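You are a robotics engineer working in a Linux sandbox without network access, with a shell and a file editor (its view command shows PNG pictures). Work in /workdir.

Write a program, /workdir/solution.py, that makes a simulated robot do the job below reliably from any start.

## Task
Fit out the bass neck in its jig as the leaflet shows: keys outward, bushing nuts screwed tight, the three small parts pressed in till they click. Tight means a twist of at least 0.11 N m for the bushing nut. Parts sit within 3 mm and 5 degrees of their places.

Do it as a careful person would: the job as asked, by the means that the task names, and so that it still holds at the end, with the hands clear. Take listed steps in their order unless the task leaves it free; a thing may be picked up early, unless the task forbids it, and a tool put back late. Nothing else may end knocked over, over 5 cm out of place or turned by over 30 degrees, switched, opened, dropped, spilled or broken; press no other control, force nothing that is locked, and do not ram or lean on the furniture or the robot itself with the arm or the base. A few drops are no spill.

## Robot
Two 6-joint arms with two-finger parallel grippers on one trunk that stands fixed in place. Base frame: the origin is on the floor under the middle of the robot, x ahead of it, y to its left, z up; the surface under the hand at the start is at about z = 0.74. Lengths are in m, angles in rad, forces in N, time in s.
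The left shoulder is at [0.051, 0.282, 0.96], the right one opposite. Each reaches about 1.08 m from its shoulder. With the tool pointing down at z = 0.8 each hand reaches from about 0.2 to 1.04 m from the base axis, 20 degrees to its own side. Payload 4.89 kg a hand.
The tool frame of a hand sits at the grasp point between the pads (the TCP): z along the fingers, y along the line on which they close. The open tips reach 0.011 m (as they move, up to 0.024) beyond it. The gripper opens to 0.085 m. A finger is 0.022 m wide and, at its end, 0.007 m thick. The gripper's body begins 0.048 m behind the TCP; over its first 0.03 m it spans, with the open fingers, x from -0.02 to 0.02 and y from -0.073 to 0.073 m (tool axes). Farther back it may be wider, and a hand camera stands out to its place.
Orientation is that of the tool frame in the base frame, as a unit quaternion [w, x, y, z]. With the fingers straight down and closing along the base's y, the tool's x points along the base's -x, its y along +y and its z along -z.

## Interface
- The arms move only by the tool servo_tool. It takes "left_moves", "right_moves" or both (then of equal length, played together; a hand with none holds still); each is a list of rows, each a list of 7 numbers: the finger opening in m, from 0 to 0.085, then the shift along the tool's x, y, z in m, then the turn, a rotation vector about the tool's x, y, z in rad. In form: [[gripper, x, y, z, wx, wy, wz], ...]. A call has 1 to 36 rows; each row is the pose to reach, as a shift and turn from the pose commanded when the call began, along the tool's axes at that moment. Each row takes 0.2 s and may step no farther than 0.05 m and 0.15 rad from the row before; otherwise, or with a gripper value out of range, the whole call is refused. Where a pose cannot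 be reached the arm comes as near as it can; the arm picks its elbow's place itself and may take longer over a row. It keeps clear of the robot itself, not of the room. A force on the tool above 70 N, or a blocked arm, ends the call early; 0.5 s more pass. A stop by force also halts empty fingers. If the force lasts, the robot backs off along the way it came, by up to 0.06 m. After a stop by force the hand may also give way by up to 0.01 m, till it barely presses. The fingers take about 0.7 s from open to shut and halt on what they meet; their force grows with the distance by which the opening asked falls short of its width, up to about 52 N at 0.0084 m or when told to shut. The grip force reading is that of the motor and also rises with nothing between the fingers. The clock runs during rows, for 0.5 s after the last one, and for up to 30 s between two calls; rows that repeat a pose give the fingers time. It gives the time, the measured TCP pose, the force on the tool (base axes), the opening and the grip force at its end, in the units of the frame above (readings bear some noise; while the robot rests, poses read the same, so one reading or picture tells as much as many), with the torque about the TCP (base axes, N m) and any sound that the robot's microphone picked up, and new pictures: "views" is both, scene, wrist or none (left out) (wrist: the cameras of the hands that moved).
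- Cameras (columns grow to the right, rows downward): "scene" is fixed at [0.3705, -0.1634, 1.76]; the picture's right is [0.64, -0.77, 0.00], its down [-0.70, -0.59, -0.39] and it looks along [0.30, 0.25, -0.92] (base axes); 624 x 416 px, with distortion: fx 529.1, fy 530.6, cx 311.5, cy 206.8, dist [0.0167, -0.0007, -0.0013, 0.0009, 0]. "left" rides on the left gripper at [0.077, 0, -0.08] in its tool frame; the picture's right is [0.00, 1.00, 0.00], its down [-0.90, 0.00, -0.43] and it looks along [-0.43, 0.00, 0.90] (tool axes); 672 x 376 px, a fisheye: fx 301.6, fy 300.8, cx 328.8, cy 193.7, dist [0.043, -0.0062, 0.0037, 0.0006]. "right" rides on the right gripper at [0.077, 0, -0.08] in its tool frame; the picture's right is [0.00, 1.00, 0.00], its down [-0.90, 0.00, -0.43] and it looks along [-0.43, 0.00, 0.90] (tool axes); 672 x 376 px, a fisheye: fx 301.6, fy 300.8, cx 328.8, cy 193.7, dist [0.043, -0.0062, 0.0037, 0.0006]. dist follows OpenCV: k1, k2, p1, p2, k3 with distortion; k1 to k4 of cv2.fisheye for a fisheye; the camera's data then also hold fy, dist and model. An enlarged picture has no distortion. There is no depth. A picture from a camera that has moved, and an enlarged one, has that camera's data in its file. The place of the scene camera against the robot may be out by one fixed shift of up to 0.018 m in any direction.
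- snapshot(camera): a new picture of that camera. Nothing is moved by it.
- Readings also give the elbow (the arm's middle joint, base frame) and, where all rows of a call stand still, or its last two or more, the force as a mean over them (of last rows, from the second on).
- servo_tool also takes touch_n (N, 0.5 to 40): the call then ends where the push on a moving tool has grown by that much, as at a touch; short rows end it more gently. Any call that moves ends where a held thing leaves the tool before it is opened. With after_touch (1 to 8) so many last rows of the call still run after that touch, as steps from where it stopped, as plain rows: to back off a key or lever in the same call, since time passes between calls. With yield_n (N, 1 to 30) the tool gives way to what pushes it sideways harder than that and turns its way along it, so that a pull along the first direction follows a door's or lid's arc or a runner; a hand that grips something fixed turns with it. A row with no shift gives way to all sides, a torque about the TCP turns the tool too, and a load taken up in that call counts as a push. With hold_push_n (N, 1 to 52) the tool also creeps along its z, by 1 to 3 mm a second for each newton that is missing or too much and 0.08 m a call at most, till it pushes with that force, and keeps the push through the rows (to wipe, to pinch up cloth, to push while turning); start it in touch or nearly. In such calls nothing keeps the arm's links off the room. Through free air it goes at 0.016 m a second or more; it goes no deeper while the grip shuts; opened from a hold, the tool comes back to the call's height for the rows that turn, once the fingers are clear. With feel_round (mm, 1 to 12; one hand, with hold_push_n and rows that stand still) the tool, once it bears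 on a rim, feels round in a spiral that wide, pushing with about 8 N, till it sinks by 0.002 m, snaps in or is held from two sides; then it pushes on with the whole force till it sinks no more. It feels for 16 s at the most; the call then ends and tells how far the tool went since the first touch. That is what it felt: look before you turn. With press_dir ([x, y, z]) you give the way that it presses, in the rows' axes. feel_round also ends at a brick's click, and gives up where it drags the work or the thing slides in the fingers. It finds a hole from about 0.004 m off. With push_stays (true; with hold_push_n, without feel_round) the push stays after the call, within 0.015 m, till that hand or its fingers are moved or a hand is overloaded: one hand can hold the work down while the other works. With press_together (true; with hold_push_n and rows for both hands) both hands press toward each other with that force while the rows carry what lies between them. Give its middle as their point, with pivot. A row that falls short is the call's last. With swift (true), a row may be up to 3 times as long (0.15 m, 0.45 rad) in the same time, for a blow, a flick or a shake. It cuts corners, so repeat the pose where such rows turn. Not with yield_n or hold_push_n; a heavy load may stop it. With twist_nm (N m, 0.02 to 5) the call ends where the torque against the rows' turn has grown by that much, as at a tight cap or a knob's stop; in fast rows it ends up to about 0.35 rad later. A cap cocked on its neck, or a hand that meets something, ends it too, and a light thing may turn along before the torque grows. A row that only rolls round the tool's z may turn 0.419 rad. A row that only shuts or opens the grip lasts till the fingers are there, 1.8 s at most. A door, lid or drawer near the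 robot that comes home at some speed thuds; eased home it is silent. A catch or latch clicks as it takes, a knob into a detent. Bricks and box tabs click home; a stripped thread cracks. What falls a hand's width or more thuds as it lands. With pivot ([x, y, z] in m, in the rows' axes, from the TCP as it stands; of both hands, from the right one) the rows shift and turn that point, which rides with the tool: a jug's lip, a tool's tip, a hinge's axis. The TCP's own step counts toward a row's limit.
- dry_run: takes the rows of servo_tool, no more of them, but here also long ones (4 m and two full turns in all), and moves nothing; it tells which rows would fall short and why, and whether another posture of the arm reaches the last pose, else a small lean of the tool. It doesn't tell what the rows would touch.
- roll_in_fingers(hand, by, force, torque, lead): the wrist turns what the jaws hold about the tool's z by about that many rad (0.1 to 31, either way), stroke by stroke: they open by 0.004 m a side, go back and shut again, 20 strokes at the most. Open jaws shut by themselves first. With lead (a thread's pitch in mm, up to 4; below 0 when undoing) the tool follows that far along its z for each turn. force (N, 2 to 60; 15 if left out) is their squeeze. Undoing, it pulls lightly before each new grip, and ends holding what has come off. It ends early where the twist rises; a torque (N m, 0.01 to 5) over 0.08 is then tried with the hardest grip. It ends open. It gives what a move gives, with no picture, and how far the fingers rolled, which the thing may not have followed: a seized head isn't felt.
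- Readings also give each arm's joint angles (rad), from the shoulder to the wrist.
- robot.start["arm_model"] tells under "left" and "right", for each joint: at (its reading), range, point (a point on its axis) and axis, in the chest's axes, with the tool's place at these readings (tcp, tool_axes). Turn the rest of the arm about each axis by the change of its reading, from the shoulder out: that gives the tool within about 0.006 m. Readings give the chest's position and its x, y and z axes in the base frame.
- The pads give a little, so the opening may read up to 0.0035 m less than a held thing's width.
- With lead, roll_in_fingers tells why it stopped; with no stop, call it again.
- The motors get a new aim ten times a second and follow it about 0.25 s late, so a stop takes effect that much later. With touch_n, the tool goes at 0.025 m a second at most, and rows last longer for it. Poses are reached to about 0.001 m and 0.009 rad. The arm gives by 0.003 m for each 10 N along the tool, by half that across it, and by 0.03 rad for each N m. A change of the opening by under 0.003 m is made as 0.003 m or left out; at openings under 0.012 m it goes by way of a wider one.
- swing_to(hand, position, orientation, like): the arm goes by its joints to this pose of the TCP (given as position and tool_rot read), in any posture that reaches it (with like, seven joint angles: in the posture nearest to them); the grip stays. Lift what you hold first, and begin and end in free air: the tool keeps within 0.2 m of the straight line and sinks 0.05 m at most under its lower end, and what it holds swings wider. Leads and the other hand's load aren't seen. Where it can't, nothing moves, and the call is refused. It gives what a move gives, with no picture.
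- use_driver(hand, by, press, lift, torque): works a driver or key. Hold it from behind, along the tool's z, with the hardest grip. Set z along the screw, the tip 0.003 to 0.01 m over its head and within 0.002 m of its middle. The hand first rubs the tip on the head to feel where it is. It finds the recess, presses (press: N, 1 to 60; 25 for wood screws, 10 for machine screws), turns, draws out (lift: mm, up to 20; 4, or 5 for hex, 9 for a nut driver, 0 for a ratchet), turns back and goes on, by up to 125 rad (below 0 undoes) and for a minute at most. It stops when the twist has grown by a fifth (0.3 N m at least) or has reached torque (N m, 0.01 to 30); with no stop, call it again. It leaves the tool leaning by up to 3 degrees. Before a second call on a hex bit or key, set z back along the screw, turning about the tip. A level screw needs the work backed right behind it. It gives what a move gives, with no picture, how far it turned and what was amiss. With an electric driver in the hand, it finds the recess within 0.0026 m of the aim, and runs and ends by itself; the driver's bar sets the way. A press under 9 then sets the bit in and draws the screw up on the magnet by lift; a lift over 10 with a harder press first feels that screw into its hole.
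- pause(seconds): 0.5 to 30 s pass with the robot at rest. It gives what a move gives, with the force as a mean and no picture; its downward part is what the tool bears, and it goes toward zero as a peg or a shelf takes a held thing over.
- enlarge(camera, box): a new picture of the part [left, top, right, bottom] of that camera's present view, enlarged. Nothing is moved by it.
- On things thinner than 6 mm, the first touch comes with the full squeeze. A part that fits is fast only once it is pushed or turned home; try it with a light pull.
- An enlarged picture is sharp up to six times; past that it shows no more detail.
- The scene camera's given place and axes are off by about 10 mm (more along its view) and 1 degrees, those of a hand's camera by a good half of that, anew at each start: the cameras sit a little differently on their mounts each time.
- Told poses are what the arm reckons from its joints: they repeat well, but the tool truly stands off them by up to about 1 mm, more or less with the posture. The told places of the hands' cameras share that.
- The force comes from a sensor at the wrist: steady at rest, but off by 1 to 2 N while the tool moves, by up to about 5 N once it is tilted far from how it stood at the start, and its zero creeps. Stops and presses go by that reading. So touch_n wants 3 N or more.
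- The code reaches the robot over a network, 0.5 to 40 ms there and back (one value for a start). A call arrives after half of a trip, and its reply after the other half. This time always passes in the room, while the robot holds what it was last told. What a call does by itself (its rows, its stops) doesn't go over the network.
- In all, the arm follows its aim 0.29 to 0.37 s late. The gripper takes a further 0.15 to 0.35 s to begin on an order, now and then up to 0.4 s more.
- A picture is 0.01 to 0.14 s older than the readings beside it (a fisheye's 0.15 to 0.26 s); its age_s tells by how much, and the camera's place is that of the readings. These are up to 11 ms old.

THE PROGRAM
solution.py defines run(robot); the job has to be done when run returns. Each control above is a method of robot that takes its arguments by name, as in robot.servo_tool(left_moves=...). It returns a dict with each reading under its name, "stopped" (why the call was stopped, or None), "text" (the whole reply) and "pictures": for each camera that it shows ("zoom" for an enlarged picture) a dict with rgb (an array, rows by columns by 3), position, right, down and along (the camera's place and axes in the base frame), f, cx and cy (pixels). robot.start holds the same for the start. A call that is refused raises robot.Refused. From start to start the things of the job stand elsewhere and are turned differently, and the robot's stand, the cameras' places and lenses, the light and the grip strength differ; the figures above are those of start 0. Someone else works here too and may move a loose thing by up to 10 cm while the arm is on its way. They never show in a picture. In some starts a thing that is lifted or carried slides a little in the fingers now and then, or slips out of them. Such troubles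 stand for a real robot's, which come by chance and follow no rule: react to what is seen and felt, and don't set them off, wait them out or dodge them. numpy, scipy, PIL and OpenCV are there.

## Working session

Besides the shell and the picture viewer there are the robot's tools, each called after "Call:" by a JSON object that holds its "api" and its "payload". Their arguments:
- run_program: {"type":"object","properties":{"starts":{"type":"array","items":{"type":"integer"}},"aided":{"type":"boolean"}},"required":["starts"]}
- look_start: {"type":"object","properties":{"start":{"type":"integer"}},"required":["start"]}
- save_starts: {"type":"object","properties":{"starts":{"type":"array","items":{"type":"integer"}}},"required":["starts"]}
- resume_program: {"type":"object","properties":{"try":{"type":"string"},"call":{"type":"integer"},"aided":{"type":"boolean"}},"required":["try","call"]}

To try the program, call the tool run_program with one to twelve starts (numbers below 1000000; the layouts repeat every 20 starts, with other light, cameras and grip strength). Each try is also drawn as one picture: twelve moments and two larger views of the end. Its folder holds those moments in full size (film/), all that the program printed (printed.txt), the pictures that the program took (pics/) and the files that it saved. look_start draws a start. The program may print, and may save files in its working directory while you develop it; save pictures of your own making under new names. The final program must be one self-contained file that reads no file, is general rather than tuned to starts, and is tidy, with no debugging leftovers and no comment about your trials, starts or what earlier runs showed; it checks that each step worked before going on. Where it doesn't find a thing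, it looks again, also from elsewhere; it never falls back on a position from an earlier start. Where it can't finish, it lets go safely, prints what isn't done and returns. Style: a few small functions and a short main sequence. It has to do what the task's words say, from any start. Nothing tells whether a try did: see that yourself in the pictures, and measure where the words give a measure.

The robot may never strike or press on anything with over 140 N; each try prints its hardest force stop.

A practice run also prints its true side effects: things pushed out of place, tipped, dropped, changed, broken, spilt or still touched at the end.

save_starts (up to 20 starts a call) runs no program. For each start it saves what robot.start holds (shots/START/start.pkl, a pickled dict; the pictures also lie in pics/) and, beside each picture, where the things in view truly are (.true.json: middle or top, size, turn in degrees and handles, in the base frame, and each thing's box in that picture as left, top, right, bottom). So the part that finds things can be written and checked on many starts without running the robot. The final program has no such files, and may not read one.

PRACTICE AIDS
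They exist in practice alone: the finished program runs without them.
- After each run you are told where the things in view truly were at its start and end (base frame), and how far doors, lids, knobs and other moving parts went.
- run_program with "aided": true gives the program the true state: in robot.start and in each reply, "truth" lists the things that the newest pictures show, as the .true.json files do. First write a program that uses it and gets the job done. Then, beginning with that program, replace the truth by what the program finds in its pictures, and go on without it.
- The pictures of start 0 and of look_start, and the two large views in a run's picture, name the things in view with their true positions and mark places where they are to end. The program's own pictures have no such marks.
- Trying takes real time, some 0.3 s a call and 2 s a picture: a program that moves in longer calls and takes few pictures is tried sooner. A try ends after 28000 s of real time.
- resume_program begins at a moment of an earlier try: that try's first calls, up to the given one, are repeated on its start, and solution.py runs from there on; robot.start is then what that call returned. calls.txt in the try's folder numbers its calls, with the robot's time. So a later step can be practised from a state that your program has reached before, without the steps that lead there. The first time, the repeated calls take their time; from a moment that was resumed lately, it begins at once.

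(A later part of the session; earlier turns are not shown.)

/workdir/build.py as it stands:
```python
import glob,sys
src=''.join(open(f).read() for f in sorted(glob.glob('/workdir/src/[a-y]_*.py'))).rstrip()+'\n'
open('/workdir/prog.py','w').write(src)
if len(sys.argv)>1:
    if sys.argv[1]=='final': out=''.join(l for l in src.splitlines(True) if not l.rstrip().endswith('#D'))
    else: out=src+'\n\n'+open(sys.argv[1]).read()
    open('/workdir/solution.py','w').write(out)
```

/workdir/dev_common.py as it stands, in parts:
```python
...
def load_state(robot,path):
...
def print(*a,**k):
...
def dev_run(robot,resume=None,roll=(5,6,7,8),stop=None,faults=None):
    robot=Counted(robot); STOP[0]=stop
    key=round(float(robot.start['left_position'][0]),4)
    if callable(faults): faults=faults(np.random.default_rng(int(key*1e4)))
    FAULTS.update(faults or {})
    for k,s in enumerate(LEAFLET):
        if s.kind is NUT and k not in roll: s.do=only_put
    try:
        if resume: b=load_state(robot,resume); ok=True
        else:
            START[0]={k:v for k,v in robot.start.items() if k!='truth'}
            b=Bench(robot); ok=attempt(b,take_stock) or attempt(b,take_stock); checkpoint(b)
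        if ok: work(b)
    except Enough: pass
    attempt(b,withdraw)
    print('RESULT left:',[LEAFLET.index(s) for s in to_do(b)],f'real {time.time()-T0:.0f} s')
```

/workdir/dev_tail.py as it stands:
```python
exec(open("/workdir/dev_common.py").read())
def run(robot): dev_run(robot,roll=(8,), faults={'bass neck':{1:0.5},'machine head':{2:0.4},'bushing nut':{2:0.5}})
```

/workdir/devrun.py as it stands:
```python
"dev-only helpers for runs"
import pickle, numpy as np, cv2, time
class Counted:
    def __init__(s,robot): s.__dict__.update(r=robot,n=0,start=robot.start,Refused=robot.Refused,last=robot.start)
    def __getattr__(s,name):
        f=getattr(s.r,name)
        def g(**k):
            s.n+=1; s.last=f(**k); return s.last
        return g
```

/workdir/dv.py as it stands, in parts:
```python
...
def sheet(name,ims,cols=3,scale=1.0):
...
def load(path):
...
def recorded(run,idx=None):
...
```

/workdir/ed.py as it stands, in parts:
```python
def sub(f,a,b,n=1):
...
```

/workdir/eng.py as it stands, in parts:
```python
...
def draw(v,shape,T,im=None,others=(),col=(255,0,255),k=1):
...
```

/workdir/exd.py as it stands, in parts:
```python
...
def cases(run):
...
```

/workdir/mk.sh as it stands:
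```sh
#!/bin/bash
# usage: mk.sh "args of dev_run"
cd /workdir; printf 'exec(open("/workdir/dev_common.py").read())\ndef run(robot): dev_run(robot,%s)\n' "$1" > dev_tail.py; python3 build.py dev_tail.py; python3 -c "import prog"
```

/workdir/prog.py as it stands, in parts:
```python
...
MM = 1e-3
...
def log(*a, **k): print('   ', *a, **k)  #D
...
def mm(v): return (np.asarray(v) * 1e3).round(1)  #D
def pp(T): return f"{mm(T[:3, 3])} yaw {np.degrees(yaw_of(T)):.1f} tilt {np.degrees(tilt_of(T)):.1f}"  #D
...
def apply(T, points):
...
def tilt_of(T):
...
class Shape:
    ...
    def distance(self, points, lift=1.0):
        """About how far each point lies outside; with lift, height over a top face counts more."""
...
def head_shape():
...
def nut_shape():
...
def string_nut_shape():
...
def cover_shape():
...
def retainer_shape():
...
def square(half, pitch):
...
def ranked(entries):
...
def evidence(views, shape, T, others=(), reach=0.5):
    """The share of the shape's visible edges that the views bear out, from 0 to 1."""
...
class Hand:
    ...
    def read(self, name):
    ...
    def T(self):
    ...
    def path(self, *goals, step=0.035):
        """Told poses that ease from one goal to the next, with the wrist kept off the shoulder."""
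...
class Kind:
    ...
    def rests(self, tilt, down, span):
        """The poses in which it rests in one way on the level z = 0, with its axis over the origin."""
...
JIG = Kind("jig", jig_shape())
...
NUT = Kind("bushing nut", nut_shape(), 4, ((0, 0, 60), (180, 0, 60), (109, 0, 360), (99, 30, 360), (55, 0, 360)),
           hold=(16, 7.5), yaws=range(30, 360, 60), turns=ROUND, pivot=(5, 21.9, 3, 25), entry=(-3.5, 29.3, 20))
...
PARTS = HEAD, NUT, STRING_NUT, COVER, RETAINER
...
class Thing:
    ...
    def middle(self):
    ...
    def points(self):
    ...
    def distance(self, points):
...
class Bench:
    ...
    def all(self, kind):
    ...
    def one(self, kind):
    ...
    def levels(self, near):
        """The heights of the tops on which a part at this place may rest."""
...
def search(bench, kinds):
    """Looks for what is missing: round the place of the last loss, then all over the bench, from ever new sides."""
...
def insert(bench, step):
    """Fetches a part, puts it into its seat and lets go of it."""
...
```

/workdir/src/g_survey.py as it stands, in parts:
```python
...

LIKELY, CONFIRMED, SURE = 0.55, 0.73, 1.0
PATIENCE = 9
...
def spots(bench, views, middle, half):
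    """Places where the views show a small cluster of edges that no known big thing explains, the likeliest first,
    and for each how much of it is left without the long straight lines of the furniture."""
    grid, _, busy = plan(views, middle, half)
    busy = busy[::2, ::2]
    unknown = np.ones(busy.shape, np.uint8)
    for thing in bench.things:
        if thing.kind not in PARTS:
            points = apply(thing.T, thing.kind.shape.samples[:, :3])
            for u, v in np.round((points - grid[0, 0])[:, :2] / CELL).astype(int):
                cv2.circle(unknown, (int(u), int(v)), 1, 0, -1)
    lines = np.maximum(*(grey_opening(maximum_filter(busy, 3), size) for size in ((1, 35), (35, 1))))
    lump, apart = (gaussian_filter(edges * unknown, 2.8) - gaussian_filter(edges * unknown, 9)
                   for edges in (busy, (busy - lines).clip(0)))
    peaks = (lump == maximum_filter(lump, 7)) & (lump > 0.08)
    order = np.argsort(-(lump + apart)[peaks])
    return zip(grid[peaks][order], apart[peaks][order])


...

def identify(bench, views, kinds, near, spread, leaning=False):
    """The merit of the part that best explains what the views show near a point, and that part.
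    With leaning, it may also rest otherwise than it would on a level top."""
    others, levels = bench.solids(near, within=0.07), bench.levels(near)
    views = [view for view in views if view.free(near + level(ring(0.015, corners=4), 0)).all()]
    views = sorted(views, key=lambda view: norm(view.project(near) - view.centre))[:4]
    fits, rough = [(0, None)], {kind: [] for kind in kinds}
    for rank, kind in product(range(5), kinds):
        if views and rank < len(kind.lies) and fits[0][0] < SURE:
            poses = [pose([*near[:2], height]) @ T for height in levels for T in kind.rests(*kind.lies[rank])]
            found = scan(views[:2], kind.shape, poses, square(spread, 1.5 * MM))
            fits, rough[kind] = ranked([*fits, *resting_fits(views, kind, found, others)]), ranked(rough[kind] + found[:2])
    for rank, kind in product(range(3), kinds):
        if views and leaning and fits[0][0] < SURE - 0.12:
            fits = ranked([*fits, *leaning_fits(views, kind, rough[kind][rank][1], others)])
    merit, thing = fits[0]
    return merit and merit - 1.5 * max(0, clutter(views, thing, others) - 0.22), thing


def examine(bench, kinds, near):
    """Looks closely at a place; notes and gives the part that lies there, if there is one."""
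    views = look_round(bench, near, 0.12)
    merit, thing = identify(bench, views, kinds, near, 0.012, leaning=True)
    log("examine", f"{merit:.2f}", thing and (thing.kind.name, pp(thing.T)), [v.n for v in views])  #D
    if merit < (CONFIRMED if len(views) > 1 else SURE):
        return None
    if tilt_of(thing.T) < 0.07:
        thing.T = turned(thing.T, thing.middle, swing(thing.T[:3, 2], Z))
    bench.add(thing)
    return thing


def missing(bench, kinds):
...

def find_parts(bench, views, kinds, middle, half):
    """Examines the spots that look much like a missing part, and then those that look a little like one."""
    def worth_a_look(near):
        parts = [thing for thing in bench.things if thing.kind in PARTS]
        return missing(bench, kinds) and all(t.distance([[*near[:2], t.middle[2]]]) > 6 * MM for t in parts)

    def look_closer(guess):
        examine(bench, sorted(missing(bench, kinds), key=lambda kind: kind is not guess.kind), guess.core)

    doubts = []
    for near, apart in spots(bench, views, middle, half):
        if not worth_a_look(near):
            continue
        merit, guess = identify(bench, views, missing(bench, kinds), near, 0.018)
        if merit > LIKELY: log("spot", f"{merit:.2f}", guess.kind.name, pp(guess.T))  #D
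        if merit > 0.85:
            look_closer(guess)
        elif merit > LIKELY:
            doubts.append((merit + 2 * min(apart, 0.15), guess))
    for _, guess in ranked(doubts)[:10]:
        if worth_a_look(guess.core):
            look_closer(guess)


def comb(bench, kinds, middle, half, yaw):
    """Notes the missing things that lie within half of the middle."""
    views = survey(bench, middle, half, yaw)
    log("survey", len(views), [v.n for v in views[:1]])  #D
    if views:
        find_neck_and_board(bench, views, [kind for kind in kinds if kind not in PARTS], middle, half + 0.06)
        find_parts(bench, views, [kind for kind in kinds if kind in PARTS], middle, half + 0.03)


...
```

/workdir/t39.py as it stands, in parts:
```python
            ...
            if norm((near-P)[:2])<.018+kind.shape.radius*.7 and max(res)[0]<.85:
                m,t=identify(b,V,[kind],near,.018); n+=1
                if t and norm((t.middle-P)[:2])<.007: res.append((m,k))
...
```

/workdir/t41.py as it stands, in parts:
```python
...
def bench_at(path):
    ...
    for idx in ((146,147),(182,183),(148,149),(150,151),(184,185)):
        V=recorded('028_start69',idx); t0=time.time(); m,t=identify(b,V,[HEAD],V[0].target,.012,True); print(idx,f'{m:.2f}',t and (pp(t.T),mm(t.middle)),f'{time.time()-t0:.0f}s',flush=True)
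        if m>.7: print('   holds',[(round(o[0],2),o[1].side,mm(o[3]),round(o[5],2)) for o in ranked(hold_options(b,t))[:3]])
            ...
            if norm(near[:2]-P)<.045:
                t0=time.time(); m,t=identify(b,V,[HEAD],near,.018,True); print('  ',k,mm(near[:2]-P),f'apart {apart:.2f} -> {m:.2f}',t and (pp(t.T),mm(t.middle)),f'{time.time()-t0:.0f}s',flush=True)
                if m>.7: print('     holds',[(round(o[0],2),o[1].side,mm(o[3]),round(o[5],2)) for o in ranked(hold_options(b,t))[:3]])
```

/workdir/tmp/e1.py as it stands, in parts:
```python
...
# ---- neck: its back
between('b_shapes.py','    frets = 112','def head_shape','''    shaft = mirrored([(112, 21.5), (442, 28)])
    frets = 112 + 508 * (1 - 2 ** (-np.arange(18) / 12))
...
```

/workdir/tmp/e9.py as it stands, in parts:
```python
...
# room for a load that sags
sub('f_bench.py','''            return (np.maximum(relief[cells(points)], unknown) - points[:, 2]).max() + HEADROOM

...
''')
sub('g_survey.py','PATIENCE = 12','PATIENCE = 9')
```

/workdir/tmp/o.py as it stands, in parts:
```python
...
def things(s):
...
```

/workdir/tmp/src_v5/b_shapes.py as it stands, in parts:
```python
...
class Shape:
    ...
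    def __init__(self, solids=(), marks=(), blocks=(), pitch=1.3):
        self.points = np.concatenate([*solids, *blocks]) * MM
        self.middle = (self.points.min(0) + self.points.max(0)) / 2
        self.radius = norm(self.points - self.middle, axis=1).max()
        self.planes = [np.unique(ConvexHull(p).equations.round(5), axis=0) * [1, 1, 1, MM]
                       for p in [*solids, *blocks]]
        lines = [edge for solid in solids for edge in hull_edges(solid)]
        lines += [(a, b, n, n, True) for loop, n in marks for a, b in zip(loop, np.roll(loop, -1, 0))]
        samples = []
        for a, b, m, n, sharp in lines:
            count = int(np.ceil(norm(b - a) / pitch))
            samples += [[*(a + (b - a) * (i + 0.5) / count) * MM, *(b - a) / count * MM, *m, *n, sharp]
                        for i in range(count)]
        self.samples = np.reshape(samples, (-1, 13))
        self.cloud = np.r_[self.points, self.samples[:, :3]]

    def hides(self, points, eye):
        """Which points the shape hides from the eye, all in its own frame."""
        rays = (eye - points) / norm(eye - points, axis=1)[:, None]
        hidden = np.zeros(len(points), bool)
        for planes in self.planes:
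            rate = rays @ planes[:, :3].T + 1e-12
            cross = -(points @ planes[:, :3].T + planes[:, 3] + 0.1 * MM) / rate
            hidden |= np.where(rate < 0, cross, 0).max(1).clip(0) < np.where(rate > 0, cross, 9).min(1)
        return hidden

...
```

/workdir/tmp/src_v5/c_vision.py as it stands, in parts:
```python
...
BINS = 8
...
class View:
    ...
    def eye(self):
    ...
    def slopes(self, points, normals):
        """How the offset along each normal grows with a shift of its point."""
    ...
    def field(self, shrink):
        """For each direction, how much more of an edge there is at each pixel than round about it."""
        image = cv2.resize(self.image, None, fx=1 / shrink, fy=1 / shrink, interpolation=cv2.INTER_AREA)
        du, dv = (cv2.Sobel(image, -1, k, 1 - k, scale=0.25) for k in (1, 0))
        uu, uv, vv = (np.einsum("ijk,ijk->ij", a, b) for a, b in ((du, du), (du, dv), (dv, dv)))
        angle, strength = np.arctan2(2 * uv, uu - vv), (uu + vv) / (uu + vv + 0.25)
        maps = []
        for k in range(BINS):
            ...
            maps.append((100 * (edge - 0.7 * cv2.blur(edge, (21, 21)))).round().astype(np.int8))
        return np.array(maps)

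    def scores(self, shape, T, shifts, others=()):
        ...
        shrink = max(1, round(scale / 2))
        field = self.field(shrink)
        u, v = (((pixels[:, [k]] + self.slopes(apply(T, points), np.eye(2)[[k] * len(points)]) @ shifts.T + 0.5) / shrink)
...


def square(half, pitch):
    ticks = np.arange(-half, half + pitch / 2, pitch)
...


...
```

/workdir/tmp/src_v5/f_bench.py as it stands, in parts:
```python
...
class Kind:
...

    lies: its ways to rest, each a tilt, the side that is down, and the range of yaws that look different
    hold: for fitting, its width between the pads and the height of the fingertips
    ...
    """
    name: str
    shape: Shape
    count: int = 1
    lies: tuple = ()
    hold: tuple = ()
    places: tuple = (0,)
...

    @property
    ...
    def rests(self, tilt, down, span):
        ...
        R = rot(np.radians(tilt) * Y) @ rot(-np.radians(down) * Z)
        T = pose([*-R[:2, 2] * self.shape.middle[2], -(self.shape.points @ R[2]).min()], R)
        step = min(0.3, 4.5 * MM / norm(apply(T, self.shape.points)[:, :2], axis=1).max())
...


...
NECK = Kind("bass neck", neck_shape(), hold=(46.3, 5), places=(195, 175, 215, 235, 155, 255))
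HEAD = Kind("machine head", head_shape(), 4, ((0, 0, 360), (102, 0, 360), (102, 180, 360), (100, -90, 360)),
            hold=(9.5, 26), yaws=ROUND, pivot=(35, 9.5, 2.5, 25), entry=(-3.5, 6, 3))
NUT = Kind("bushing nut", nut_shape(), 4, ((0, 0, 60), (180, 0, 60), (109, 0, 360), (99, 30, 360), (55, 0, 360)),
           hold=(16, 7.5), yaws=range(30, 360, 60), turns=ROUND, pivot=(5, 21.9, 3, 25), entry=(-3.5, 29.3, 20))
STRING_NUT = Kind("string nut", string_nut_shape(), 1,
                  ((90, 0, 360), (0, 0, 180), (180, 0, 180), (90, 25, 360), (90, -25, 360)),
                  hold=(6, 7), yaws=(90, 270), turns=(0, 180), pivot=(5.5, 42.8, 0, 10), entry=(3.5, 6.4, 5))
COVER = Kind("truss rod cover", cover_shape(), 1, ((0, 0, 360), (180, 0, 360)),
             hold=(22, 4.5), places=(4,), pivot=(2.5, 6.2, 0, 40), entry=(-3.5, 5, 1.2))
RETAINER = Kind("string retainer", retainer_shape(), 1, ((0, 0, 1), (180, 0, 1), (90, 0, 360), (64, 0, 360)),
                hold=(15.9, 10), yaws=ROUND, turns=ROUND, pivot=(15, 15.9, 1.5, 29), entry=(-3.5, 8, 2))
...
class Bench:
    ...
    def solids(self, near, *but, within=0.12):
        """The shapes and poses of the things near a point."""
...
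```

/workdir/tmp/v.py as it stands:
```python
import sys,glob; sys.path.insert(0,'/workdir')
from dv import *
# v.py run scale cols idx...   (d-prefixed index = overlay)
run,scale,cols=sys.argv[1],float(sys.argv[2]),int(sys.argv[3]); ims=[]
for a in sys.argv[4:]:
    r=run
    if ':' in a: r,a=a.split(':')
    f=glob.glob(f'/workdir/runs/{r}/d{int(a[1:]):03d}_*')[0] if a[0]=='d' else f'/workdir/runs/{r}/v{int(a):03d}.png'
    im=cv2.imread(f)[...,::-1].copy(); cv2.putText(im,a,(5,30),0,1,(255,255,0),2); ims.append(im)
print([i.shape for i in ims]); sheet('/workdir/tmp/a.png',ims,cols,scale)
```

```bash
cd /workdir && python3 - <<'E'
from ed import *
sub('g_survey.py','def identify(bench, views, kinds, near, spread, leaning=False):','def identify(bench, views, kinds, near, leaning=False):')
sub('g_survey.py','square(spread, 1.5 * MM))','square(0.016 + 0.2 * kind.shape.radius, 1.5 * MM))')
sub('g_survey.py','near, 0.012, leaning=True)','near, leaning=True)')
s=open('src/g_survey.py').read()
a=s.index('def find_parts('); b=s.index('def comb(')
s=s[:a]+'''def find_parts(bench, views, kinds, middle, half):
    """Examines the spots that look much like a missing part, and then those that most look like anything."""
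    def worth_a_look(near):
        parts = [thing for thing in bench.things if thing.kind in PARTS]
        return missing(bench, kinds) and all(t.distance([[*near[:2], t.middle[2]]]) > 6 * MM for t in parts)

    def look_closer(near, guess):
        examine(bench, sorted(missing(bench, kinds), key=lambda kind: kind is not guess), near)

    doubts = []
    for near, apart in spots(bench, views, middle, half):
        merit, guess = identify(bench, views, missing(bench, kinds), near) if worth_a_look(near) else (0, None)
        if merit > LIKELY: log("spot", f"{merit:.2f} {apart:.2f}", guess.kind.name, pp(guess.T))  #D
        if merit > 0.85:
            look_closer(guess.core, guess.kind)
        elif merit > 0:
            doubts.append((merit + 2 * min(apart, 0.25), guess.core if merit > LIKELY else near, guess.kind))
    for _, near, guess in ranked(doubts)[:3 + len(views) // 3]:
        if worth_a_look(near):
            look_closer(near, guess)


'''+s[b:]
open('src/g_survey.py','w').write(s)
E
python3 build.py; sed -i 's/,\.012,True)/,True)/; s/,\.018,True)/)/' t41.py; sed -i 's/near,\.018)/near)/' t39.py
cat > t42.py <<'E'
# re-run recorded examines
from exd import *
cv2.setNumThreads(1)
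for run in sys.argv[2:]:
  for b,m,kind,(p,yaw,tilt),idx in cases(run):
    stable=any(abs(tilt-l[0])<8 for l in kind.lies)
    if (m<.9 or tilt>15) if sys.argv[1]=='odd' else True:
        V=recorded(run,idx); t0=time.time(); m2,t=identify(b,V,[kind],V[0].target,leaning=True)
        print(run,idx,kind.name,m,f'tilt {tilt:.0f} -> {m2:.2f}',t and (f'{np.degrees(tilt_of(t.T)):.0f}',mm(t.T[:3,3]-p)),f'{time.time()-t0:.0f}s',flush=True)
E
timeout 560 python3 t42.py odd 024_start19 > tmp/o1 2>&1 & timeout 560 python3 t41.py b > tmp/o2 2>&1; wait; cat tmp/o1 tmp/o2
```

```text
024_start19 [72] string nut 1.05 tilt 141 -> 0.82 ('97', array([ 23.39, -14.63,  -2.38])) 4s
024_start19 [73, 74] bushing nut 0.55 tilt 59 -> 0.34 ('60', array([-8.07,  8.49, 13.3 ])) 12s
024_start19 [75] bushing nut 1.01 tilt 49 -> 0.87 ('49', array([-0.11,  0.18,  0.14])) 3s
024_start19 [145, 146] bushing nut 0.69 tilt 110 -> 0.38 ('110', array([-0.04,  0.02,  0.  ])) 12s
024_start19 [152, 153] bushing nut 0.79 tilt 107 -> 0.37 ('110', array([ -0.34, -10.65,   0.35])) 13s
024_start19 [154, 155] bushing nut 0.77 tilt 106 -> 0.33 ('111', array([ -0.32, -10.6 ,   0.36])) 12s
024_start19 [160, 161] bushing nut 0.72 tilt 111 -> 0.35 ('111', array([  5.32,  -3.06, -13.51])) 11s
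024_start19 [162, 163] bushing nut 0.52 tilt 110 -> 0.38 ('105', array([5.02, 9.08, 0.06])) 12s
024_start19 [166, 167] bushing nut 0.57 tilt 110 -> 0.58 ('110', array([-0.03,  0.07,  0.06])) 13s
024_start19 [196, 197] bushing nut 0.5 tilt 62 -> 0.38 ('114', array([19.18,  6.98,  6.89])) 12s
024_start19 [199, 200] bushing nut 0.38 tilt 100 -> 0.37 ('100', array([-0.59, -0.03,  0.06])) 11s
024_start19 [208, 209] bushing nut 0.68 tilt 109 -> 0.35 ('110', array([-3.82, -7.66,  9.52])) 13s
024_start19 [210, 211] bushing nut 0.56 tilt 104 -> 0.48 ('103', array([-2.28, -2.65,  3.13])) 12s
024_start19 [212, 213] bushing nut 0.51 tilt 110 -> 0.38 ('103', array([4.92, 9.2 , 0.17])) 14s
024_start19 [242, 243] bushing nut 0.87 tilt 60 -> 0.87 ('60', array([-0.06,  0.1 ,  0.22])) 16s
024_start19 [244, 245] bushing nut 0.63 tilt 55 -> 0.63 ('55', array([-0.03,  0.06, -0.03])) 14s
024_start19 [250, 251] bushing nut 0.81 tilt 62 -> 0.80 ('65', array([-0.26,  0.05,  0.39])) 14s
024_start19 [252, 253] bushing nut 0.87 tilt 60 -> 0.88 ('60', array([ 0.02, -0.02,  0.02])) 15s
024_start19 [256, 257] bushing nut 0.84 tilt 59 -> 0.84 ('59', array([-0.04, -0.01, -0.03])) 14s
024_start19 [260, 261] bushing nut 0.75 tilt 99 -> 0.75 ('99', array([ 0.01, -0.02,  0.05])) 13s
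024_start19 [266, 267] bushing nut 0.86 tilt 99 -> 0.86 ('99', array([-0.02,  0.01,  0.03])) 13s
024_start19 [268, 269] bushing nut 0.87 tilt 99 -> 0.87 ('99', array([ 0.04,  0.02, -0.02])) 13s
024_start19 [283, 284] string nut 0.79 tilt 159 -> 0.46 ('93', array([-7.66, -4.98, -0.66])) 8s
024_start19 [286, 287] string nut 0.93 tilt 158 -> 0.55 ('6', array([  2.63,   0.26, -13.4 ])) 8s
024_start19 [289] string nut 1.03 tilt 152 -> 0.82 ('98', array([ 23.6 , -13.49,  -9.75])) 4s
024_start19 [290] string nut 0.74 tilt 157 -> 0.76 ('93', array([ 11.87, -32.77,  -8.02])) 4s
024_start19 [295, 296] string nut 1.18 tilt 91 -> 1.18 ('91', array([-0.  , -0.04,  0.02])) 2s
024_start19 [297, 298] string nut 1.19 tilt 92 -> 1.21 ('94', array([0.13, 0.22, 0.47])) 2s
024_start19 [301, 302] string nut 1.3 tilt 90 -> 1.30 ('91', array([-0.03,  0.03,  0.01])) 0s
028_start70/state02 range(85, 89) [526.24 -93.31 750.  ]
   2 [-26.76  24.69] apart 0.28 -> 0.56 ('[ 546.3  -122.78  755.17] yaw -170.31 tilt 100.48', array([ 523.43, -148.99,  751.11])) 19s
   3 [-23.76   9.69] apart 0.28 -> 0.56 ('[ 546.3  -122.78  755.17] yaw -170.31 tilt 100.48', array([ 523.43, -148.99,  751.11])) 21s
   5 [-17.76 -26.31] apart 0.24 -> 0.34 ('[ 555.75 -166.64  757.53] yaw 4.17 tilt 101.51', array([ 528.98, -144.86,  751.55])) 15s
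   13 [21.24 24.69] apart 0.12 -> 0.31 ('[ 604.48 -115.03  768.  ] yaw 90.67 tilt 100.50', array([ 581.8 , -141.26,  763.09])) 15s
028_start70/state02 range(89, 117) [580.62 -87.85 750.  ]
   8 [-23.38   6.15] apart 0.27 -> 0.52 ('[ 546.31 -122.54  753.45] yaw -168.89 tilt 99.22', array([ 523.36, -148.82,  750.45])) 17s
   13 [-20.38 -26.85] apart 0.22 -> 0.42 ('[ 545.97 -120.58  755.87] yaw 1.53 tilt 100.56', array([ 546.73, -150.82,  773.52])) 16s
   27 [21.62 24.15] apart 0.16 -> 0.35 ('[ 537.72 -102.59  766.98] yaw -178.20 tilt 101.75', array([ 565.17, -123.83,  762.27])) 15s
028_start70/state02 range(117, 145) [580.62 -87.85 750.  ]
   8 [-23.38   6.15] apart 0.28 -> 0.53 ('[ 546.26 -122.87  755.19] yaw -171.25 tilt 100.00', array([ 523.75, -149.33,  750.74])) 18s
   12 [-20.38 -26.85] apart 0.23 -> 0.38 ('[ 556.9  -153.93  757.41] yaw 25.92 tilt 102.98', array([ 524.31, -143.14,  750.5 ])) 19s
   28 [21.62 27.15] apart 0.15 -> 0.32 ('[ 601.84 -111.75  768.72] yaw 95.13 tilt 102.04', array([ 580.49, -138.81,  762.49])) 14s
028_start69/state02 range(84, 88) [447.49 195.78 750.  ]
   1 [-30.51  17.78] apart 0.33 -> 0.41 ('[482.74 204.6  754.74] yaw -151.93 tilt 99.45', array([468.45, 230.86, 772.98])) 18s
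   2 [ 14.49 -15.22] apart 0.19 -> 0.43 ('[479.99 202.18 740.31] yaw 26.51 tilt 1.54', array([470.48, 222.58, 767.15])) 17s
   3 [-18.51 -18.22] apart 0.22 -> 0.56 ('[479.02 200.72 755.75] yaw 16.34 tilt 102.35', array([447.84, 215.6 , 749.95])) 19s
028_start69/state06 range(119, 146) [580.49  13.02 750.  ]
   5 [-29.51  15.02] apart 0.34 -> 0.45 ('[460.04 249.34 755.33] yaw -78.48 tilt 103.23', array([486.58, 227.02, 750.38])) 17s
   7 [ 12.49 -14.98] apart 0.18 -> 0.42 ('[480.26 202.33 739.86] yaw 25.83 tilt 0.25', array([470.4 , 222.94, 766.4 ])) 17s
   11 [-17.51 -17.98] apart 0.15 -> 0.57 ('[478.64 200.87 756.24] yaw 15.63 tilt 103.30', array([447.38, 215.55, 750.43])) 19s
```

```bash
cd /workdir && python3 tmp/v.py 024_start19 0.45 3 72 283 284 286 287 289; grep -n "examine.*string nut\|big " runs/024_start19/log.txt | cut -c1-150; python3 - <<'E'
import sys; sys.path.insert(0,'tmp')
from o import things
print([t for t in things(19) if t['name']=='string nut'])
E
```

```text
[(672, 672, 3), (672, 672, 3), (672, 672, 3), (672, 672, 3), (672, 672, 3), (672, 672, 3)]
2:    big bass neck 0.84 [694.  -45.2 740. ] yaw -90.7 tilt 0.0
3:    big parts board 0.69 [543.9 248.4 740. ] yaw -86.4 tilt 0.0
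29:    examine 1.05 ('string nut', '[784.6 340.6 754.8] yaw -3.8 tilt 141.2') [72]
331:    examine 0.79 ('string nut', '[788.4 333.3 751.4] yaw 166.5 tilt 158.7') [283, 284]
339:    examine 0.93 ('string nut', '[793.6 341.4 753.1] yaw 14.0 tilt 157.5') [286, 287]
347:    examine 1.03 ('string nut', '[807.4 346.  737.4] yaw 168.9 tilt 152.4') [289]
352:    examine 0.74 ('string nut', '[809.5 369.1 759.9] yaw 33.9 tilt 156.8') [290]
355:    examine 1.18 ('string nut', '[632.6 305.4 753.2] yaw -84.8 tilt 91.1') [295, 296]
356:    examine 1.19 ('string nut', '[632.5 305.3 752.6] yaw -85.0 tilt 91.6') [297, 298]
363:    examine 1.30 ('string nut', '[381.  251.6 743.2] yaw 177.0 tilt 90.4') [301, 302]
370:    examine 1.33 ('string nut', '[373.8 252.3 740.2] yaw -0.2 tilt 1.1') [305, 306]
403:    examine 1.32 ('string nut', '[371.2  51.9 739.8] yaw -119.9 tilt 0.1') [320, 321]
[{'name': 'string nut', 'centre': [0.636, 0.301, 0.754], 'size': [0.006, 0.043, 0.011], 'yaw': 4.0, 'tilt': 103, 'foot_top_z': [0.74, 0.768], 'box': [636, 128, 651, 150]}]
```

View /workdir/tmp/a.png

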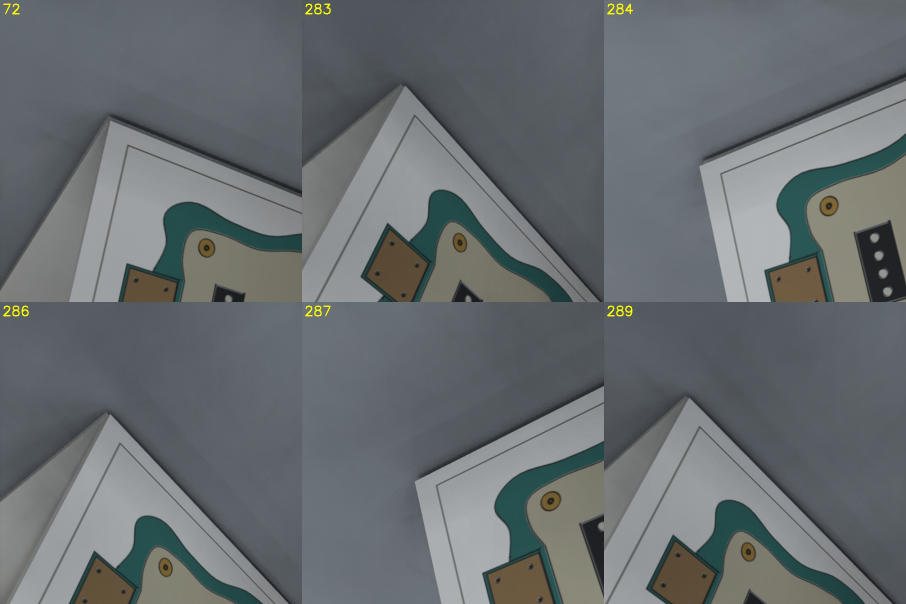

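```bash
cd /workdir && python3 - <<'E'
import re,glob,collections,pickle,numpy as np
# merit of examines, split into true / false by the truth recorded with the views
T=collections.defaultdict(list); F=collections.defaultdict(list)
for f in sorted(glob.glob('runs/02[3-8]_*/log.txt')):
    try: R=pickle.load(open(f.replace('log.txt','views.pkl'),'rb'))
    except Exception: continue
    for l in open(f):
        if m:=re.search(r"examine ([\d.]+) \('([a-z ]+)', '\[(.*)\] yaw .* tilt ([\d.]+)'\) \[(.*)\]",l):
            p=np.array(m[3].split(),float)/1e3; idx=[int(x) for x in m[5].split(',')]
            if idx[-1]>=len(R): continue
            tr=[t for i in idx for t in R[i]['truth'] or [] if t['name']==m[2]]
            if not any(R[i]['truth'] for i in idx): continue
            ok=any(np.linalg.norm(np.array(t['centre'][:2])-p[:2])<(.045 if 'head' in m[2] else .015) for t in tr)
            (T if ok else F)[m[2]].append((float(m[1]),len(idx),round(float(m[4])),f.split('/')[1][:3]+f.split('/')[1][9:]))
for k in T: print(k,len(T[k]),'true low',sorted(T[k])[:7],'\n    false',len(F[k]),sorted(F[k])[-6:])
E
```

```text
Traceback (most recent call last):
  File "<stdin>", line 11, in <module>
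KeyError: 'truth'
```

```bash
cd /workdir && cat > t43.py <<'E'
import re,glob,collections,pickle,numpy as np,sys
T=collections.defaultdict(list); F=collections.defaultdict(list)
for f in sorted(glob.glob(f'runs/{sys.argv[1]}_*/log.txt')):
    try: R=pickle.load(open(f.replace('log.txt','views.pkl'),'rb'))
    except Exception: continue
    for l in open(f):
        if m:=re.search(r"examine ([\d.]+) \('([a-z ]+)', '\[(.*)\] yaw .* tilt ([\d.]+)'\) \[(.*)\]",l):
            p=np.array(m[3].split(),float)/1e3; idx=[int(x) for x in m[5].split(',')]
            if idx[-1]>=len(R) or not any(R[i].get('truth') for i in idx): continue
            tr=[t for i in idx for t in R[i]['truth'] or [] if t['name']==m[2]]
            ok=any(np.linalg.norm(np.array(t['centre'][:2])-p[:2])<(.045 if 'head' in m[2] else .015) for t in tr)
            (T if ok else F)[m[2]].append((float(m[1]),len(idx),round(float(m[4])),f.split('/')[1][:3]+f.split('/')[1][9:]+':'+str(idx[0])))
for k in T: print(k,len(T[k]),'true low',sorted(T[k])[:9],'\n    false',len(F[k]),sorted(F[k])[-6:])
E
python3 t43.py '02[3-8]'
```

```text
bushing nut 158 true low [(0.63, 2, 55, '02419:244'), (0.74, 2, 109, '02614:40'), (0.75, 2, 99, '02419:260'), (0.81, 2, 53, '02857:204'), (0.81, 2, 62, '02419:250'), (0.81, 2, 109, '02414:60'), (0.82, 2, 109, '02414:152'), (0.84, 2, 59, '02419:256'), (0.85, 2, 0, '02749:54')] 
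    false 45 [(0.68, 2, 109, '02419:208'), (0.69, 2, 110, '02419:145'), (0.72, 2, 111, '02419:160'), (0.77, 2, 106, '02419:154'), (0.79, 2, 107, '02419:152'), (1.01, 1, 49, '02419:75')]
machine head 230 true low [(0.39, 2, 102, '0245:309'), (0.41, 2, 103, '02870:163'), (0.56, 2, 102, '02869:146'), (0.59, 2, 102, '02869:182'), (0.62, 2, 102, '02870:157'), (0.68, 2, 100, '0245:117'), (0.69, 2, 99, '0245:297'), (0.69, 2, 103, '0245:257'), (0.7, 2, 103, '0245:217')] 
    false 57 [(0.51, 1, 1, '02614:363'), (0.51, 1, 103, '02614:325'), (0.51, 2, 0, '02614:361'), (0.51, 2, 1, '02614:427'), (0.53, 1, 103, '02870:147'), (0.56, 1, 103, '02614:213')]
string retainer 36 true low [(1.23, 2, 180, '02411:247'), (1.24, 2, 180, '02411:249'), (1.25, 2, 0, '02749:68'), (1.25, 2, 1, '02753:62'), (1.26, 2, 1, '02746:57'), (1.28, 2, 1, '02411:172'), (1.28, 2, 1, '02412:191'), (1.31, 2, 0, '02412:61'), (1.31, 2, 0, '02869:63')] 
    false 0 []
string nut 49 true low [(1.05, 2, 0, '02747:179'), (1.09, 2, 88, '02857:74'), (1.1, 2, 88, '02857:159'), (1.13, 2, 88, '02857:221'), (1.15, 2, 89, '02869:65'), (1.17, 2, 0, '02857:225'), (1.18, 2, 89, '02855:163'), (1.18, 2, 90, '0243:225'), (1.18, 2, 91, '02419:295')] 
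    false 7 [(0.79, 2, 159, '02419:283'), (0.93, 2, 158, '02419:286'), (1.02, 2, 142, '02749:72'), (1.03, 1, 152, '02419:289'), (1.04, 1, 131, '02414:74'), (1.05, 1, 141, '02419:72')]
truss rod cover 36 true low [(1.17, 2, 3, '02749:70'), (1.24, 2, 2, '02857:70'), (1.25, 2, 1, '02753:72'), (1.28, 2, 0, '02857:157'), (1.28, 2, 1, '02411:74'), (1.28, 2, 1, '02750:72'), (1.28, 2, 1, '02753:166'), (1.28, 2, 1, '02869:71'), (1.29, 2, 0, '02753:162')] 
    false 1 [(0.58, 2, 177, '02750:68')]
```

```bash
cd /workdir && python3 - <<'E'
from ed import *
sub('g_survey.py','square(0.016 + 0.2 * kind.shape.radius, 1.5 * MM))','square(0.019, 1.5 * MM))')
sub('g_survey.py','guess.core if merit > LIKELY else near, guess.kind))','near, guess.kind))')
sub('g_survey.py','        if merit > LIKELY: log(','        if merit > 0.55: log(')
sub('g_survey.py','LIKELY, CONFIRMED, SURE = 0.55, 0.73, 1.0','LIKELY, SURE = 0.85, 1.0')
sub('g_survey.py','        if merit > 0.85:\n','        if merit > LIKELY:\n')
sub('g_survey.py','    if merit < (CONFIRMED if len(views) > 1 else SURE):','    if not thing or merit < thing.kind.proof + 0.25 * (len(views) < 2):')
sub('f_bench.py','''    lies: its ways''','''    proof: the merit in close pictures at which it counts as seen
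    lies: its ways''')
sub('f_bench.py','''    count: int = 1
''','''    count: int = 1
    proof: float = 0.9
''')
sub('f_bench.py','head_shape(), 4, (','head_shape(), 4, 0.62, (')
sub('f_bench.py','nut_shape(), 4, (','nut_shape(), 4, 0.72, (')
sub('f_bench.py','string_nut_shape(), 1,\n','string_nut_shape(), 1, 0.9,\n')
sub('f_bench.py','cover_shape(), 1, (','cover_shape(), 1, 0.9, (')
sub('f_bench.py','retainer_shape(), 1, (','retainer_shape(), 1, 0.85, (')
sub('f_bench.py','* self.shape.middle[2], -(','* min(self.shape.middle[2], 12 * MM), -(')
E
python3 build.py; cat > t44.py <<'E'
from t41 import *
for a in sys.argv[1:]:
    st,i=a.split(':'); b=bench_at(st); run=st.split('/')[0]; i=int(i); b.things=[t for t in b.things if not(t.kind is HEAD and tilt_of(t.T)>.5)]
    V=recorded(run,(i,i+1)); t0=time.time(); m,t=identify(b,V,[HEAD],V[0].target,True); print(a,f'{m:.2f}',t and (pp(t.T),mm(t.middle),f'e {evidence(V,HEAD.shape,t.T,b.solids(t.middle)):.2f}'),f'{time.time()-t0:.0f}s',flush=True)
    snap=[draw(v,[(HEAD.shape,t.T)]) for v in V]; sheet(f'tmp/h{i}.png',snap,2,.5)
E
grep -n "== state\|examine.*head.*tilt \(9\|10\)" runs/024_start5/log.txt | cut -c1-130 | head -30
timeout 560 python3 t44.py 028_start70/state03:157 028_start70/state03:163 028_start69/state06:146 024_start5/state03:117 024_start5/state04:217 024_start5/state04:257 024_start5/state04:297 > tmp/o1 2>&1 & timeout 560 python3 t41.py b > tmp/o2 2>&1; wait; cat tmp/o1 tmp/o2
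```

```text
27:== state 0 at call 197, real 1511 s, cpu 788 s, sim None
40:== state 1 at call 229, real 1567 s, cpu 791 s, sim None
53:== state 2 at call 262, real 1624 s, cpu 793 s, sim None
63:== state 3 at call 282, real 1656 s, cpu 794 s, sim 701.7
69:    examine 0.98 ('machine head', '[ 378.9 -355.   755.4] yaw 27.8 tilt 102.4') [95, 96]
70:    examine 0.99 ('machine head', '[ 378.9 -355.   755.5] yaw 27.7 tilt 102.4') [97, 98]
81:    examine 0.93 ('machine head', '[ 392.2 -336.8  755.9] yaw -147.4 tilt 103.2') [107, 108]
82:    examine 0.90 ('machine head', '[ 392.8 -337.1  754.2] yaw -147.8 tilt 100.7') [109, 110]
89:    examine 0.78 ('machine head', '[ 404.1 -349.   755.2] yaw -179.3 tilt 103.1') [113, 114]
96:    examine 0.68 ('machine head', '[ 404.7 -349.2  753.7] yaw 175.9 tilt 100.4') [117, 118]
101:    examine 0.93 ('machine head', '[ 404.4 -348.3  755.6] yaw -177.9 tilt 103.6') [123, 124]
102:    examine 0.99 ('machine head', '[ 404.3 -348.8  755.7] yaw -178.7 tilt 102.9') [125, 126]
109:    examine 0.75 ('machine head', '[ 399.6 -347.8  754.5] yaw -177.7 tilt 102.6') [129, 130]
111:== state 4 at call 427, real 2423 s, cpu 1140 s, sim 1174.5
119:    examine 1.02 ('machine head', '[ 399.6 -347.3  755.6] yaw -175.4 tilt 103.2') [135, 136]
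120:    examine 1.03 ('machine head', '[ 399.7 -347.3  755.7] yaw -175.3 tilt 103.1') [137, 138]
127:    examine 0.74 ('machine head', '[ 404.5 -348.7  755.3] yaw -178.2 tilt 102.9') [141, 142]
132:    examine 0.98 ('machine head', '[ 404.5 -348.3  755.3] yaw -179.2 tilt 103.1') [147, 148]
133:    examine 0.93 ('machine head', '[ 404.7 -348.3  755.2] yaw 179.7 tilt 102.9') [149, 150]
140:    examine 0.71 ('machine head', '[ 404.6 -349.   755. ] yaw 179.2 tilt 102.9') [153, 154]
146:    examine 0.97 ('machine head', '[ 404.7 -348.7  755.2] yaw -179.0 tilt 102.8') [159, 160]
147:    examine 1.00 ('machine head', '[ 404.5 -348.7  755.4] yaw -179.0 tilt 102.8') [161, 162]
154:    examine 0.82 ('machine head', '[ 402.7 -348.9  755.9] yaw -178.6 tilt 103.1') [165, 166]
161:    examine 0.78 ('machine head', '[ 405.4 -348.5  755.7] yaw -179.1 tilt 103.0') [169, 170]
163:== state 5 at call 562, real 3238 s, cpu 1593 s, sim 1611.3
171:    examine 0.99 ('machine head', '[ 405.2 -348.6  755.5] yaw -178.6 tilt 102.8') [175, 176]
172:    examine 0.97 ('machine head', '[ 405.4 -348.5  755.5] yaw -179.6 tilt 103.5') [177, 178]
179:    examine 0.78 ('machine head', '[ 405.1 -348.3  754.8] yaw -177.7 tilt 103.0') [181, 182]
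192:    examine 0.96 ('machine head', '[ 405.5 -348.5  755.5] yaw -177.0 tilt 103.3') [191, 192]
193:    examine 0.90 ('machine head', '[ 405.5 -348.4  755.8] yaw -176.6 tilt 103.3') [193, 194]
028_start70/state03:157 0.78 ('[ 532.67 -124.22  754.27] yaw -177.23 tilt 87.52', array([ 560.99, -144.73,  756.29]), 'e 0.62') 34s
028_start70/state03:163 0.79 ('[ 533.86 -124.58  750.36] yaw -177.63 tilt 78.97', array([ 561.73, -144.83,  756.69]), 'e 0.59') 33s
028_start69/state06:146 0.85 ('[466.31 197.11 751.03] yaw 18.91 tilt 74.71', array([483.04, 227.08, 757.99]), 'e 0.69') 41s
024_start5/state03:117 0.81 ('[ 404.56 -348.84  755.35] yaw -178.57 tilt 103.12', array([ 378.5 , -371.61,  749.99]), 'e 0.64') 35s
024_start5/state04:217 0.78 ('[ 404.13 -348.87  755.34] yaw -179.00 tilt 102.89', array([ 377.91, -371.48,  750.06]), 'e 0.61') 35s
024_start5/state04:257 0.78 ('[ 397.41 -348.62  754.46] yaw -173.99 tilt 102.98', array([ 372.76, -373.01,  749.52]), 'e 0.60') 34s
024_start5/state04:297 0.82 ('[ 403.35 -348.7   755.21] yaw -178.94 tilt 103.11', array([ 377.36, -371.52,  749.68]), 'e 0.64') 32s
028_start70/state02 range(85, 89) [526.24 -93.31 750.  ]
   2 [-26.76  24.69] apart 0.28 -> 0.53 ('[ 547.2  -122.86  755.34] yaw -172.08 tilt 101.64', array([ 524.24, -148.82,  750.29])) 20s
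   3 [-23.76   9.69] apart 0.28 -> 0.53 ('[ 547.2  -122.86  755.34] yaw -172.08 tilt 101.64', array([ 524.24, -148.82,  750.29])) 15s
   5 [-17.76 -26.31] apart 0.24 -> 0.36 ('[ 558.92 -165.29  755.51] yaw 11.38 tilt 98.49', array([ 530.52, -145.62,  749.73])) 15s
   13 [21.24 24.69] apart 0.12 -> 0.39 ('[ 602.08 -112.04  764.79] yaw 93.70 tilt 98.97', array([ 580.96, -139.69,  760.7 ])) 11s
028_start70/state02 range(89, 117) [580.62 -87.85 750.  ]
   8 [-23.38   6.15] apart 0.27 -> 0.52 ('[ 546.05 -122.48  753.74] yaw -168.87 tilt 99.11', array([ 523.2 , -148.85,  750.72])) 22s
   13 [-20.38 -26.85] apart 0.22 -> 0.33 ('[ 559.69 -164.75  754.39] yaw 8.37 tilt 101.44', array([ 530.75, -145.76,  749.04])) 10s
   27 [21.62 24.15] apart 0.16 -> 0.00 None 10s
028_start70/state02 range(117, 145) [580.62 -87.85 750.  ]
   8 [-23.38   6.15] apart 0.28 -> 0.54 ('[ 546.19 -122.88  755.24] yaw -171.23 tilt 99.97', array([ 523.73, -149.38,  750.77])) 17s
   12 [-20.38 -26.85] apart 0.23 -> 0.42 ('[ 553.27 -165.41  739.85] yaw 0.58 tilt 1.42', array([ 552.38, -142.56,  766.38])) 14s
   28 [21.62 27.15] apart 0.15 -> 0.32 ('[ 600.83 -111.96  768.77] yaw 96.64 tilt 102.18', array([ 580.35, -139.69,  762.6 ])) 14s
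028_start69/state02 range(84, 88) [447.49 195.78 750.  ]
   1 [-30.51  17.78] apart 0.33 -> 0.48 ('[458.34 240.39 755.29] yaw -170.19 tilt 100.88', array([487.9 , 222.27, 750.3 ])) 12s
   2 [ 14.49 -15.22] apart 0.19 -> 0.42 ('[480.08 202.21 740.29] yaw 26.27 tilt 1.47', array([470.63, 222.75, 767.03])) 17s
   3 [-18.51 -18.22] apart 0.22 -> 0.57 ('[479.   200.93 755.86] yaw 16.73 tilt 104.27', array([447.77, 215.41, 749.36])) 14s
028_start69/state06 range(119, 146) [580.49  13.02 750.  ]
   5 [-29.51  15.02] apart 0.34 -> 0.46 ('[460.95 241.85 755.11] yaw -178.80 tilt 103.41', array([488.48, 220.81, 750.02])) 16s
   7 [ 12.49 -14.98] apart 0.18 -> 0.42 ('[480.26 202.36 739.75] yaw 25.85 tilt 0.60', array([470.56, 222.97, 766.36])) 14s
   11 [-17.51 -17.98] apart 0.15 -> 0.56 ('[480.15 201.69 756.41] yaw 19.45 tilt 105.09', array([448.5 , 214.94, 749.4 ])) 10s
```

```bash
cd /workdir && cat > t45.py <<'E'
from t41 import *
import cProfile,pstats
b=bench_at('028_start70/state02'); V=recorded('028_start70',range(89,117)); middle=b.one(JIG).T[:3,3]+[-.03,-.14,.01]
S=list(spots(b,V,middle,np.array([.33,.53]))); print(len(S))
def f():
    for near,_ in S[10:60:10]: print(round(identify(b,V,[HEAD,NUT],near)[0],2),len(b.levels(near)))
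cProfile.run('f()','tmp/prof'); pstats.Stats('tmp/prof').sort_stats('tottime').print_stats(12)
print([(k.name,len(k.shape.samples),[len(p) for p in k.shape.planes],[len(k.rests(*l)) for l in k.lies]) for k in PARTS])
E
python3 t45.py | cut -c1-260
```

```text
125
0.45 1
0.38 2
0.41 1
0.62 1
0.22 2
Tue Dec 29 12:40:48 2026    tmp/prof

         4003247 function calls (4002583 primitive calls) in 44.077 seconds

   Ordered by: internal time
   List reduced from 204 to 12 due to restriction <12>

   ncalls  tottime  percall  cumtime  percall filename:lineno(function)
     5402    9.124    0.002   35.160    0.007 /workdir/prog.py:386(scores)
   331788    7.653    0.000    7.653    0.000 {method 'reduce' of 'numpy.ufunc' objects}
    18572    7.393    0.000   14.688    0.001 /workdir/prog.py:161(hides)
    16206    7.110    0.000   12.636    0.001 /workdir/prog.py:392(<genexpr>)
    65572    1.845    0.000    1.845    0.000 {method 'astype' of 'numpy.ndarray' objects}
     1840    0.672    0.000    1.134    0.001 /workdir/prog.py:335(nearest_edges)
    21726    0.651    0.000    1.275    0.000 /workdir/prog.py:174(<genexpr>)
    80866    0.577    0.000    0.592    0.000 /workdir/prog.py:50(apply)
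    24961    0.537    0.000    0.553    0.000 /workdir/prog.py:306(project)


[('machine head', 2568, [114, 50, 50, 18, 26, 26], [83, 83, 83, 58]), ('bushing nut', 600, [26, 26, 8], [4, 4, 21, 21, 21]), ('string nut', 1008, [114], [31, 16, 16, 30, 30]), ('truss rod cover', 362, [16, 6], [28, 28]), ('string retainer', 816, [50, 26, 74], 
```

```bash
cd /workdir && python3 - <<'E'
from ed import *
s=open('src/c_vision.py').read()
a=s.index('        field = self.field(shrink)'); b=s.index('def square(')
s=s[:a]+'''        field, pixels = self.field(shrink), (pixels + 0.5) / shrink - 0.5
        if not len(points):
            return np.zeros(len(shifts)), 0
        pixels[:, 1] += np.round(np.arctan2(normals[:, 1], normals[:, 0]) / np.pi * BINS) % BINS * len(field) / BINS
        u, v = (np.float32(np.c_[self.slopes(apply(T, points), np.eye(2)[[k] * len(points)]) / shrink, pixels[:, k]])
                @ np.float32(np.c_[shifts, np.ones(len(shifts))]).T for k in (0, 1))
        return np.float32(length / scale) @ cv2.remap(field, u, v, cv2.INTER_NEAREST) / 100, length.sum() / scale


'''+s[b:]
s=s.replace('''        return np.array(maps)
''','''        return np.concatenate(maps)
''').replace('"""For each direction, how much more of an edge there is at each pixel than round about it."""','"""How much more of an edge there is at each pixel than round about it: a map for each direction, stacked."""')
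open('src/c_vision.py','w').write(s)
sub('b_shapes.py','''        lines = [edge for solid''','''        self.balls = [(p.mean(0) * MM, norm(p - p.mean(0), axis=1).max() * MM) for p in [*solids, *blocks]]
        lines = [edge for solid''')
sub('b_shapes.py','''        for planes in self.planes:
            rate = rays @ planes[:, :3].T + 1e-12
            cross = -(points @ planes[:, :3].T + planes[:, 3] + 0.1 * MM) / rate
            hidden |= np.where(rate < 0, cross, 0).max(1).clip(0) < np.where(rate > 0, cross, 9).min(1)
''','''        for planes, (centre, radius) in zip(self.planes, self.balls):
            near = ~hidden & ((rays @ (eye - centre)) ** 2 > norm(eye - centre) ** 2 - radius ** 2)
            if near.any():
                rate = planes[:, :3] @ rays[near].T + 1e-12
                cross = -(planes[:, :3] @ points[near].T + planes[:, 3:] + 0.1 * MM) / rate
                hidden[near] = (cross * (rate < 0)).max(0) < np.where(rate > 0, cross, 9).min(0)
''')
sub('g_survey.py','    order = np.argsort(-(lump + apart)[peaks])\n','    order = np.argsort(-(lump + apart)[peaks])[:80]\n')
E
python3 build.py; python3 t45.py | cut -c1-160
```

```text
80
0.45 1
0.38 2
0.41 1
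0.62 1
0.22 2
Tue Dec 29 12:41:33 2026    tmp/prof

         4948105 function calls (4947441 primitive calls) in 20.195 seconds

   Ordered by: internal time
   List reduced from 203 to 12 due to restriction <12>

   ncalls  tottime  percall  cumtime  percall filename:lineno(function)
    18572    4.294    0.000    5.934    0.000 /workdir/prog.py:162(hides)
    10920    3.852    0.000    3.852    0.000 {remap}
    16206    1.992    0.000    3.247    0.000 /workdir/prog.py:398(<genexpr>)
   309804    1.875    0.000    1.875    0.000 {method 'reduce' of 'numpy.ufunc' objects}
     5402    0.683    0.000   14.725    0.003 /workdir/prog.py:389(scores)
     1840    0.657    0.000    1.116    0.001 /workdir/prog.py:338(nearest_edges)
    21726    0.627    0.000    1.212    0.000 /workdir/prog.py:177(<genexpr>)
    80866    0.513    0.000    0.525    0.000 /workdir/prog.py:50(apply)
    24961    0.489    0.000    0.503    0.000 /workdir/prog.py:309(project)
    13834    0.339    0.000    0.836    0.000 /workdir/prog.py:366(slopes)


[('machine head', 2568, [114, 50, 50, 18, 26, 26], [83, 83, 83, 58]), ('bushing nut', 600, [26, 26, 8], [4, 4, 21, 21, 21]), ('string nut', 1008, [114], [31, 16
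```

```bash
cd /workdir && python3 - <<'E'
s=open('dev_common.py').read()
s=s.replace("        if resume: b=load_state(robot,resume); ok=True","""        if isinstance(resume,list):
            def off(p):
                q=pickle.load(open(f'/workdir/runs/{p}.pkl','rb'))['hands'][0]['reply']
                return sum(norm(np.subtract(q[k],robot.start[k])) for k in ('left_position','right_position'))
            resume=min(resume,key=off); print('-- resumed',resume,off(resume))
        if resume: b=load_state(robot,resume); ok=True""")
open('dev_common.py','w').write(s)
E
./mk.sh "resume=['028_start70/state02','028_start69/state02'], stop=4"
```

```text
(no output)
```

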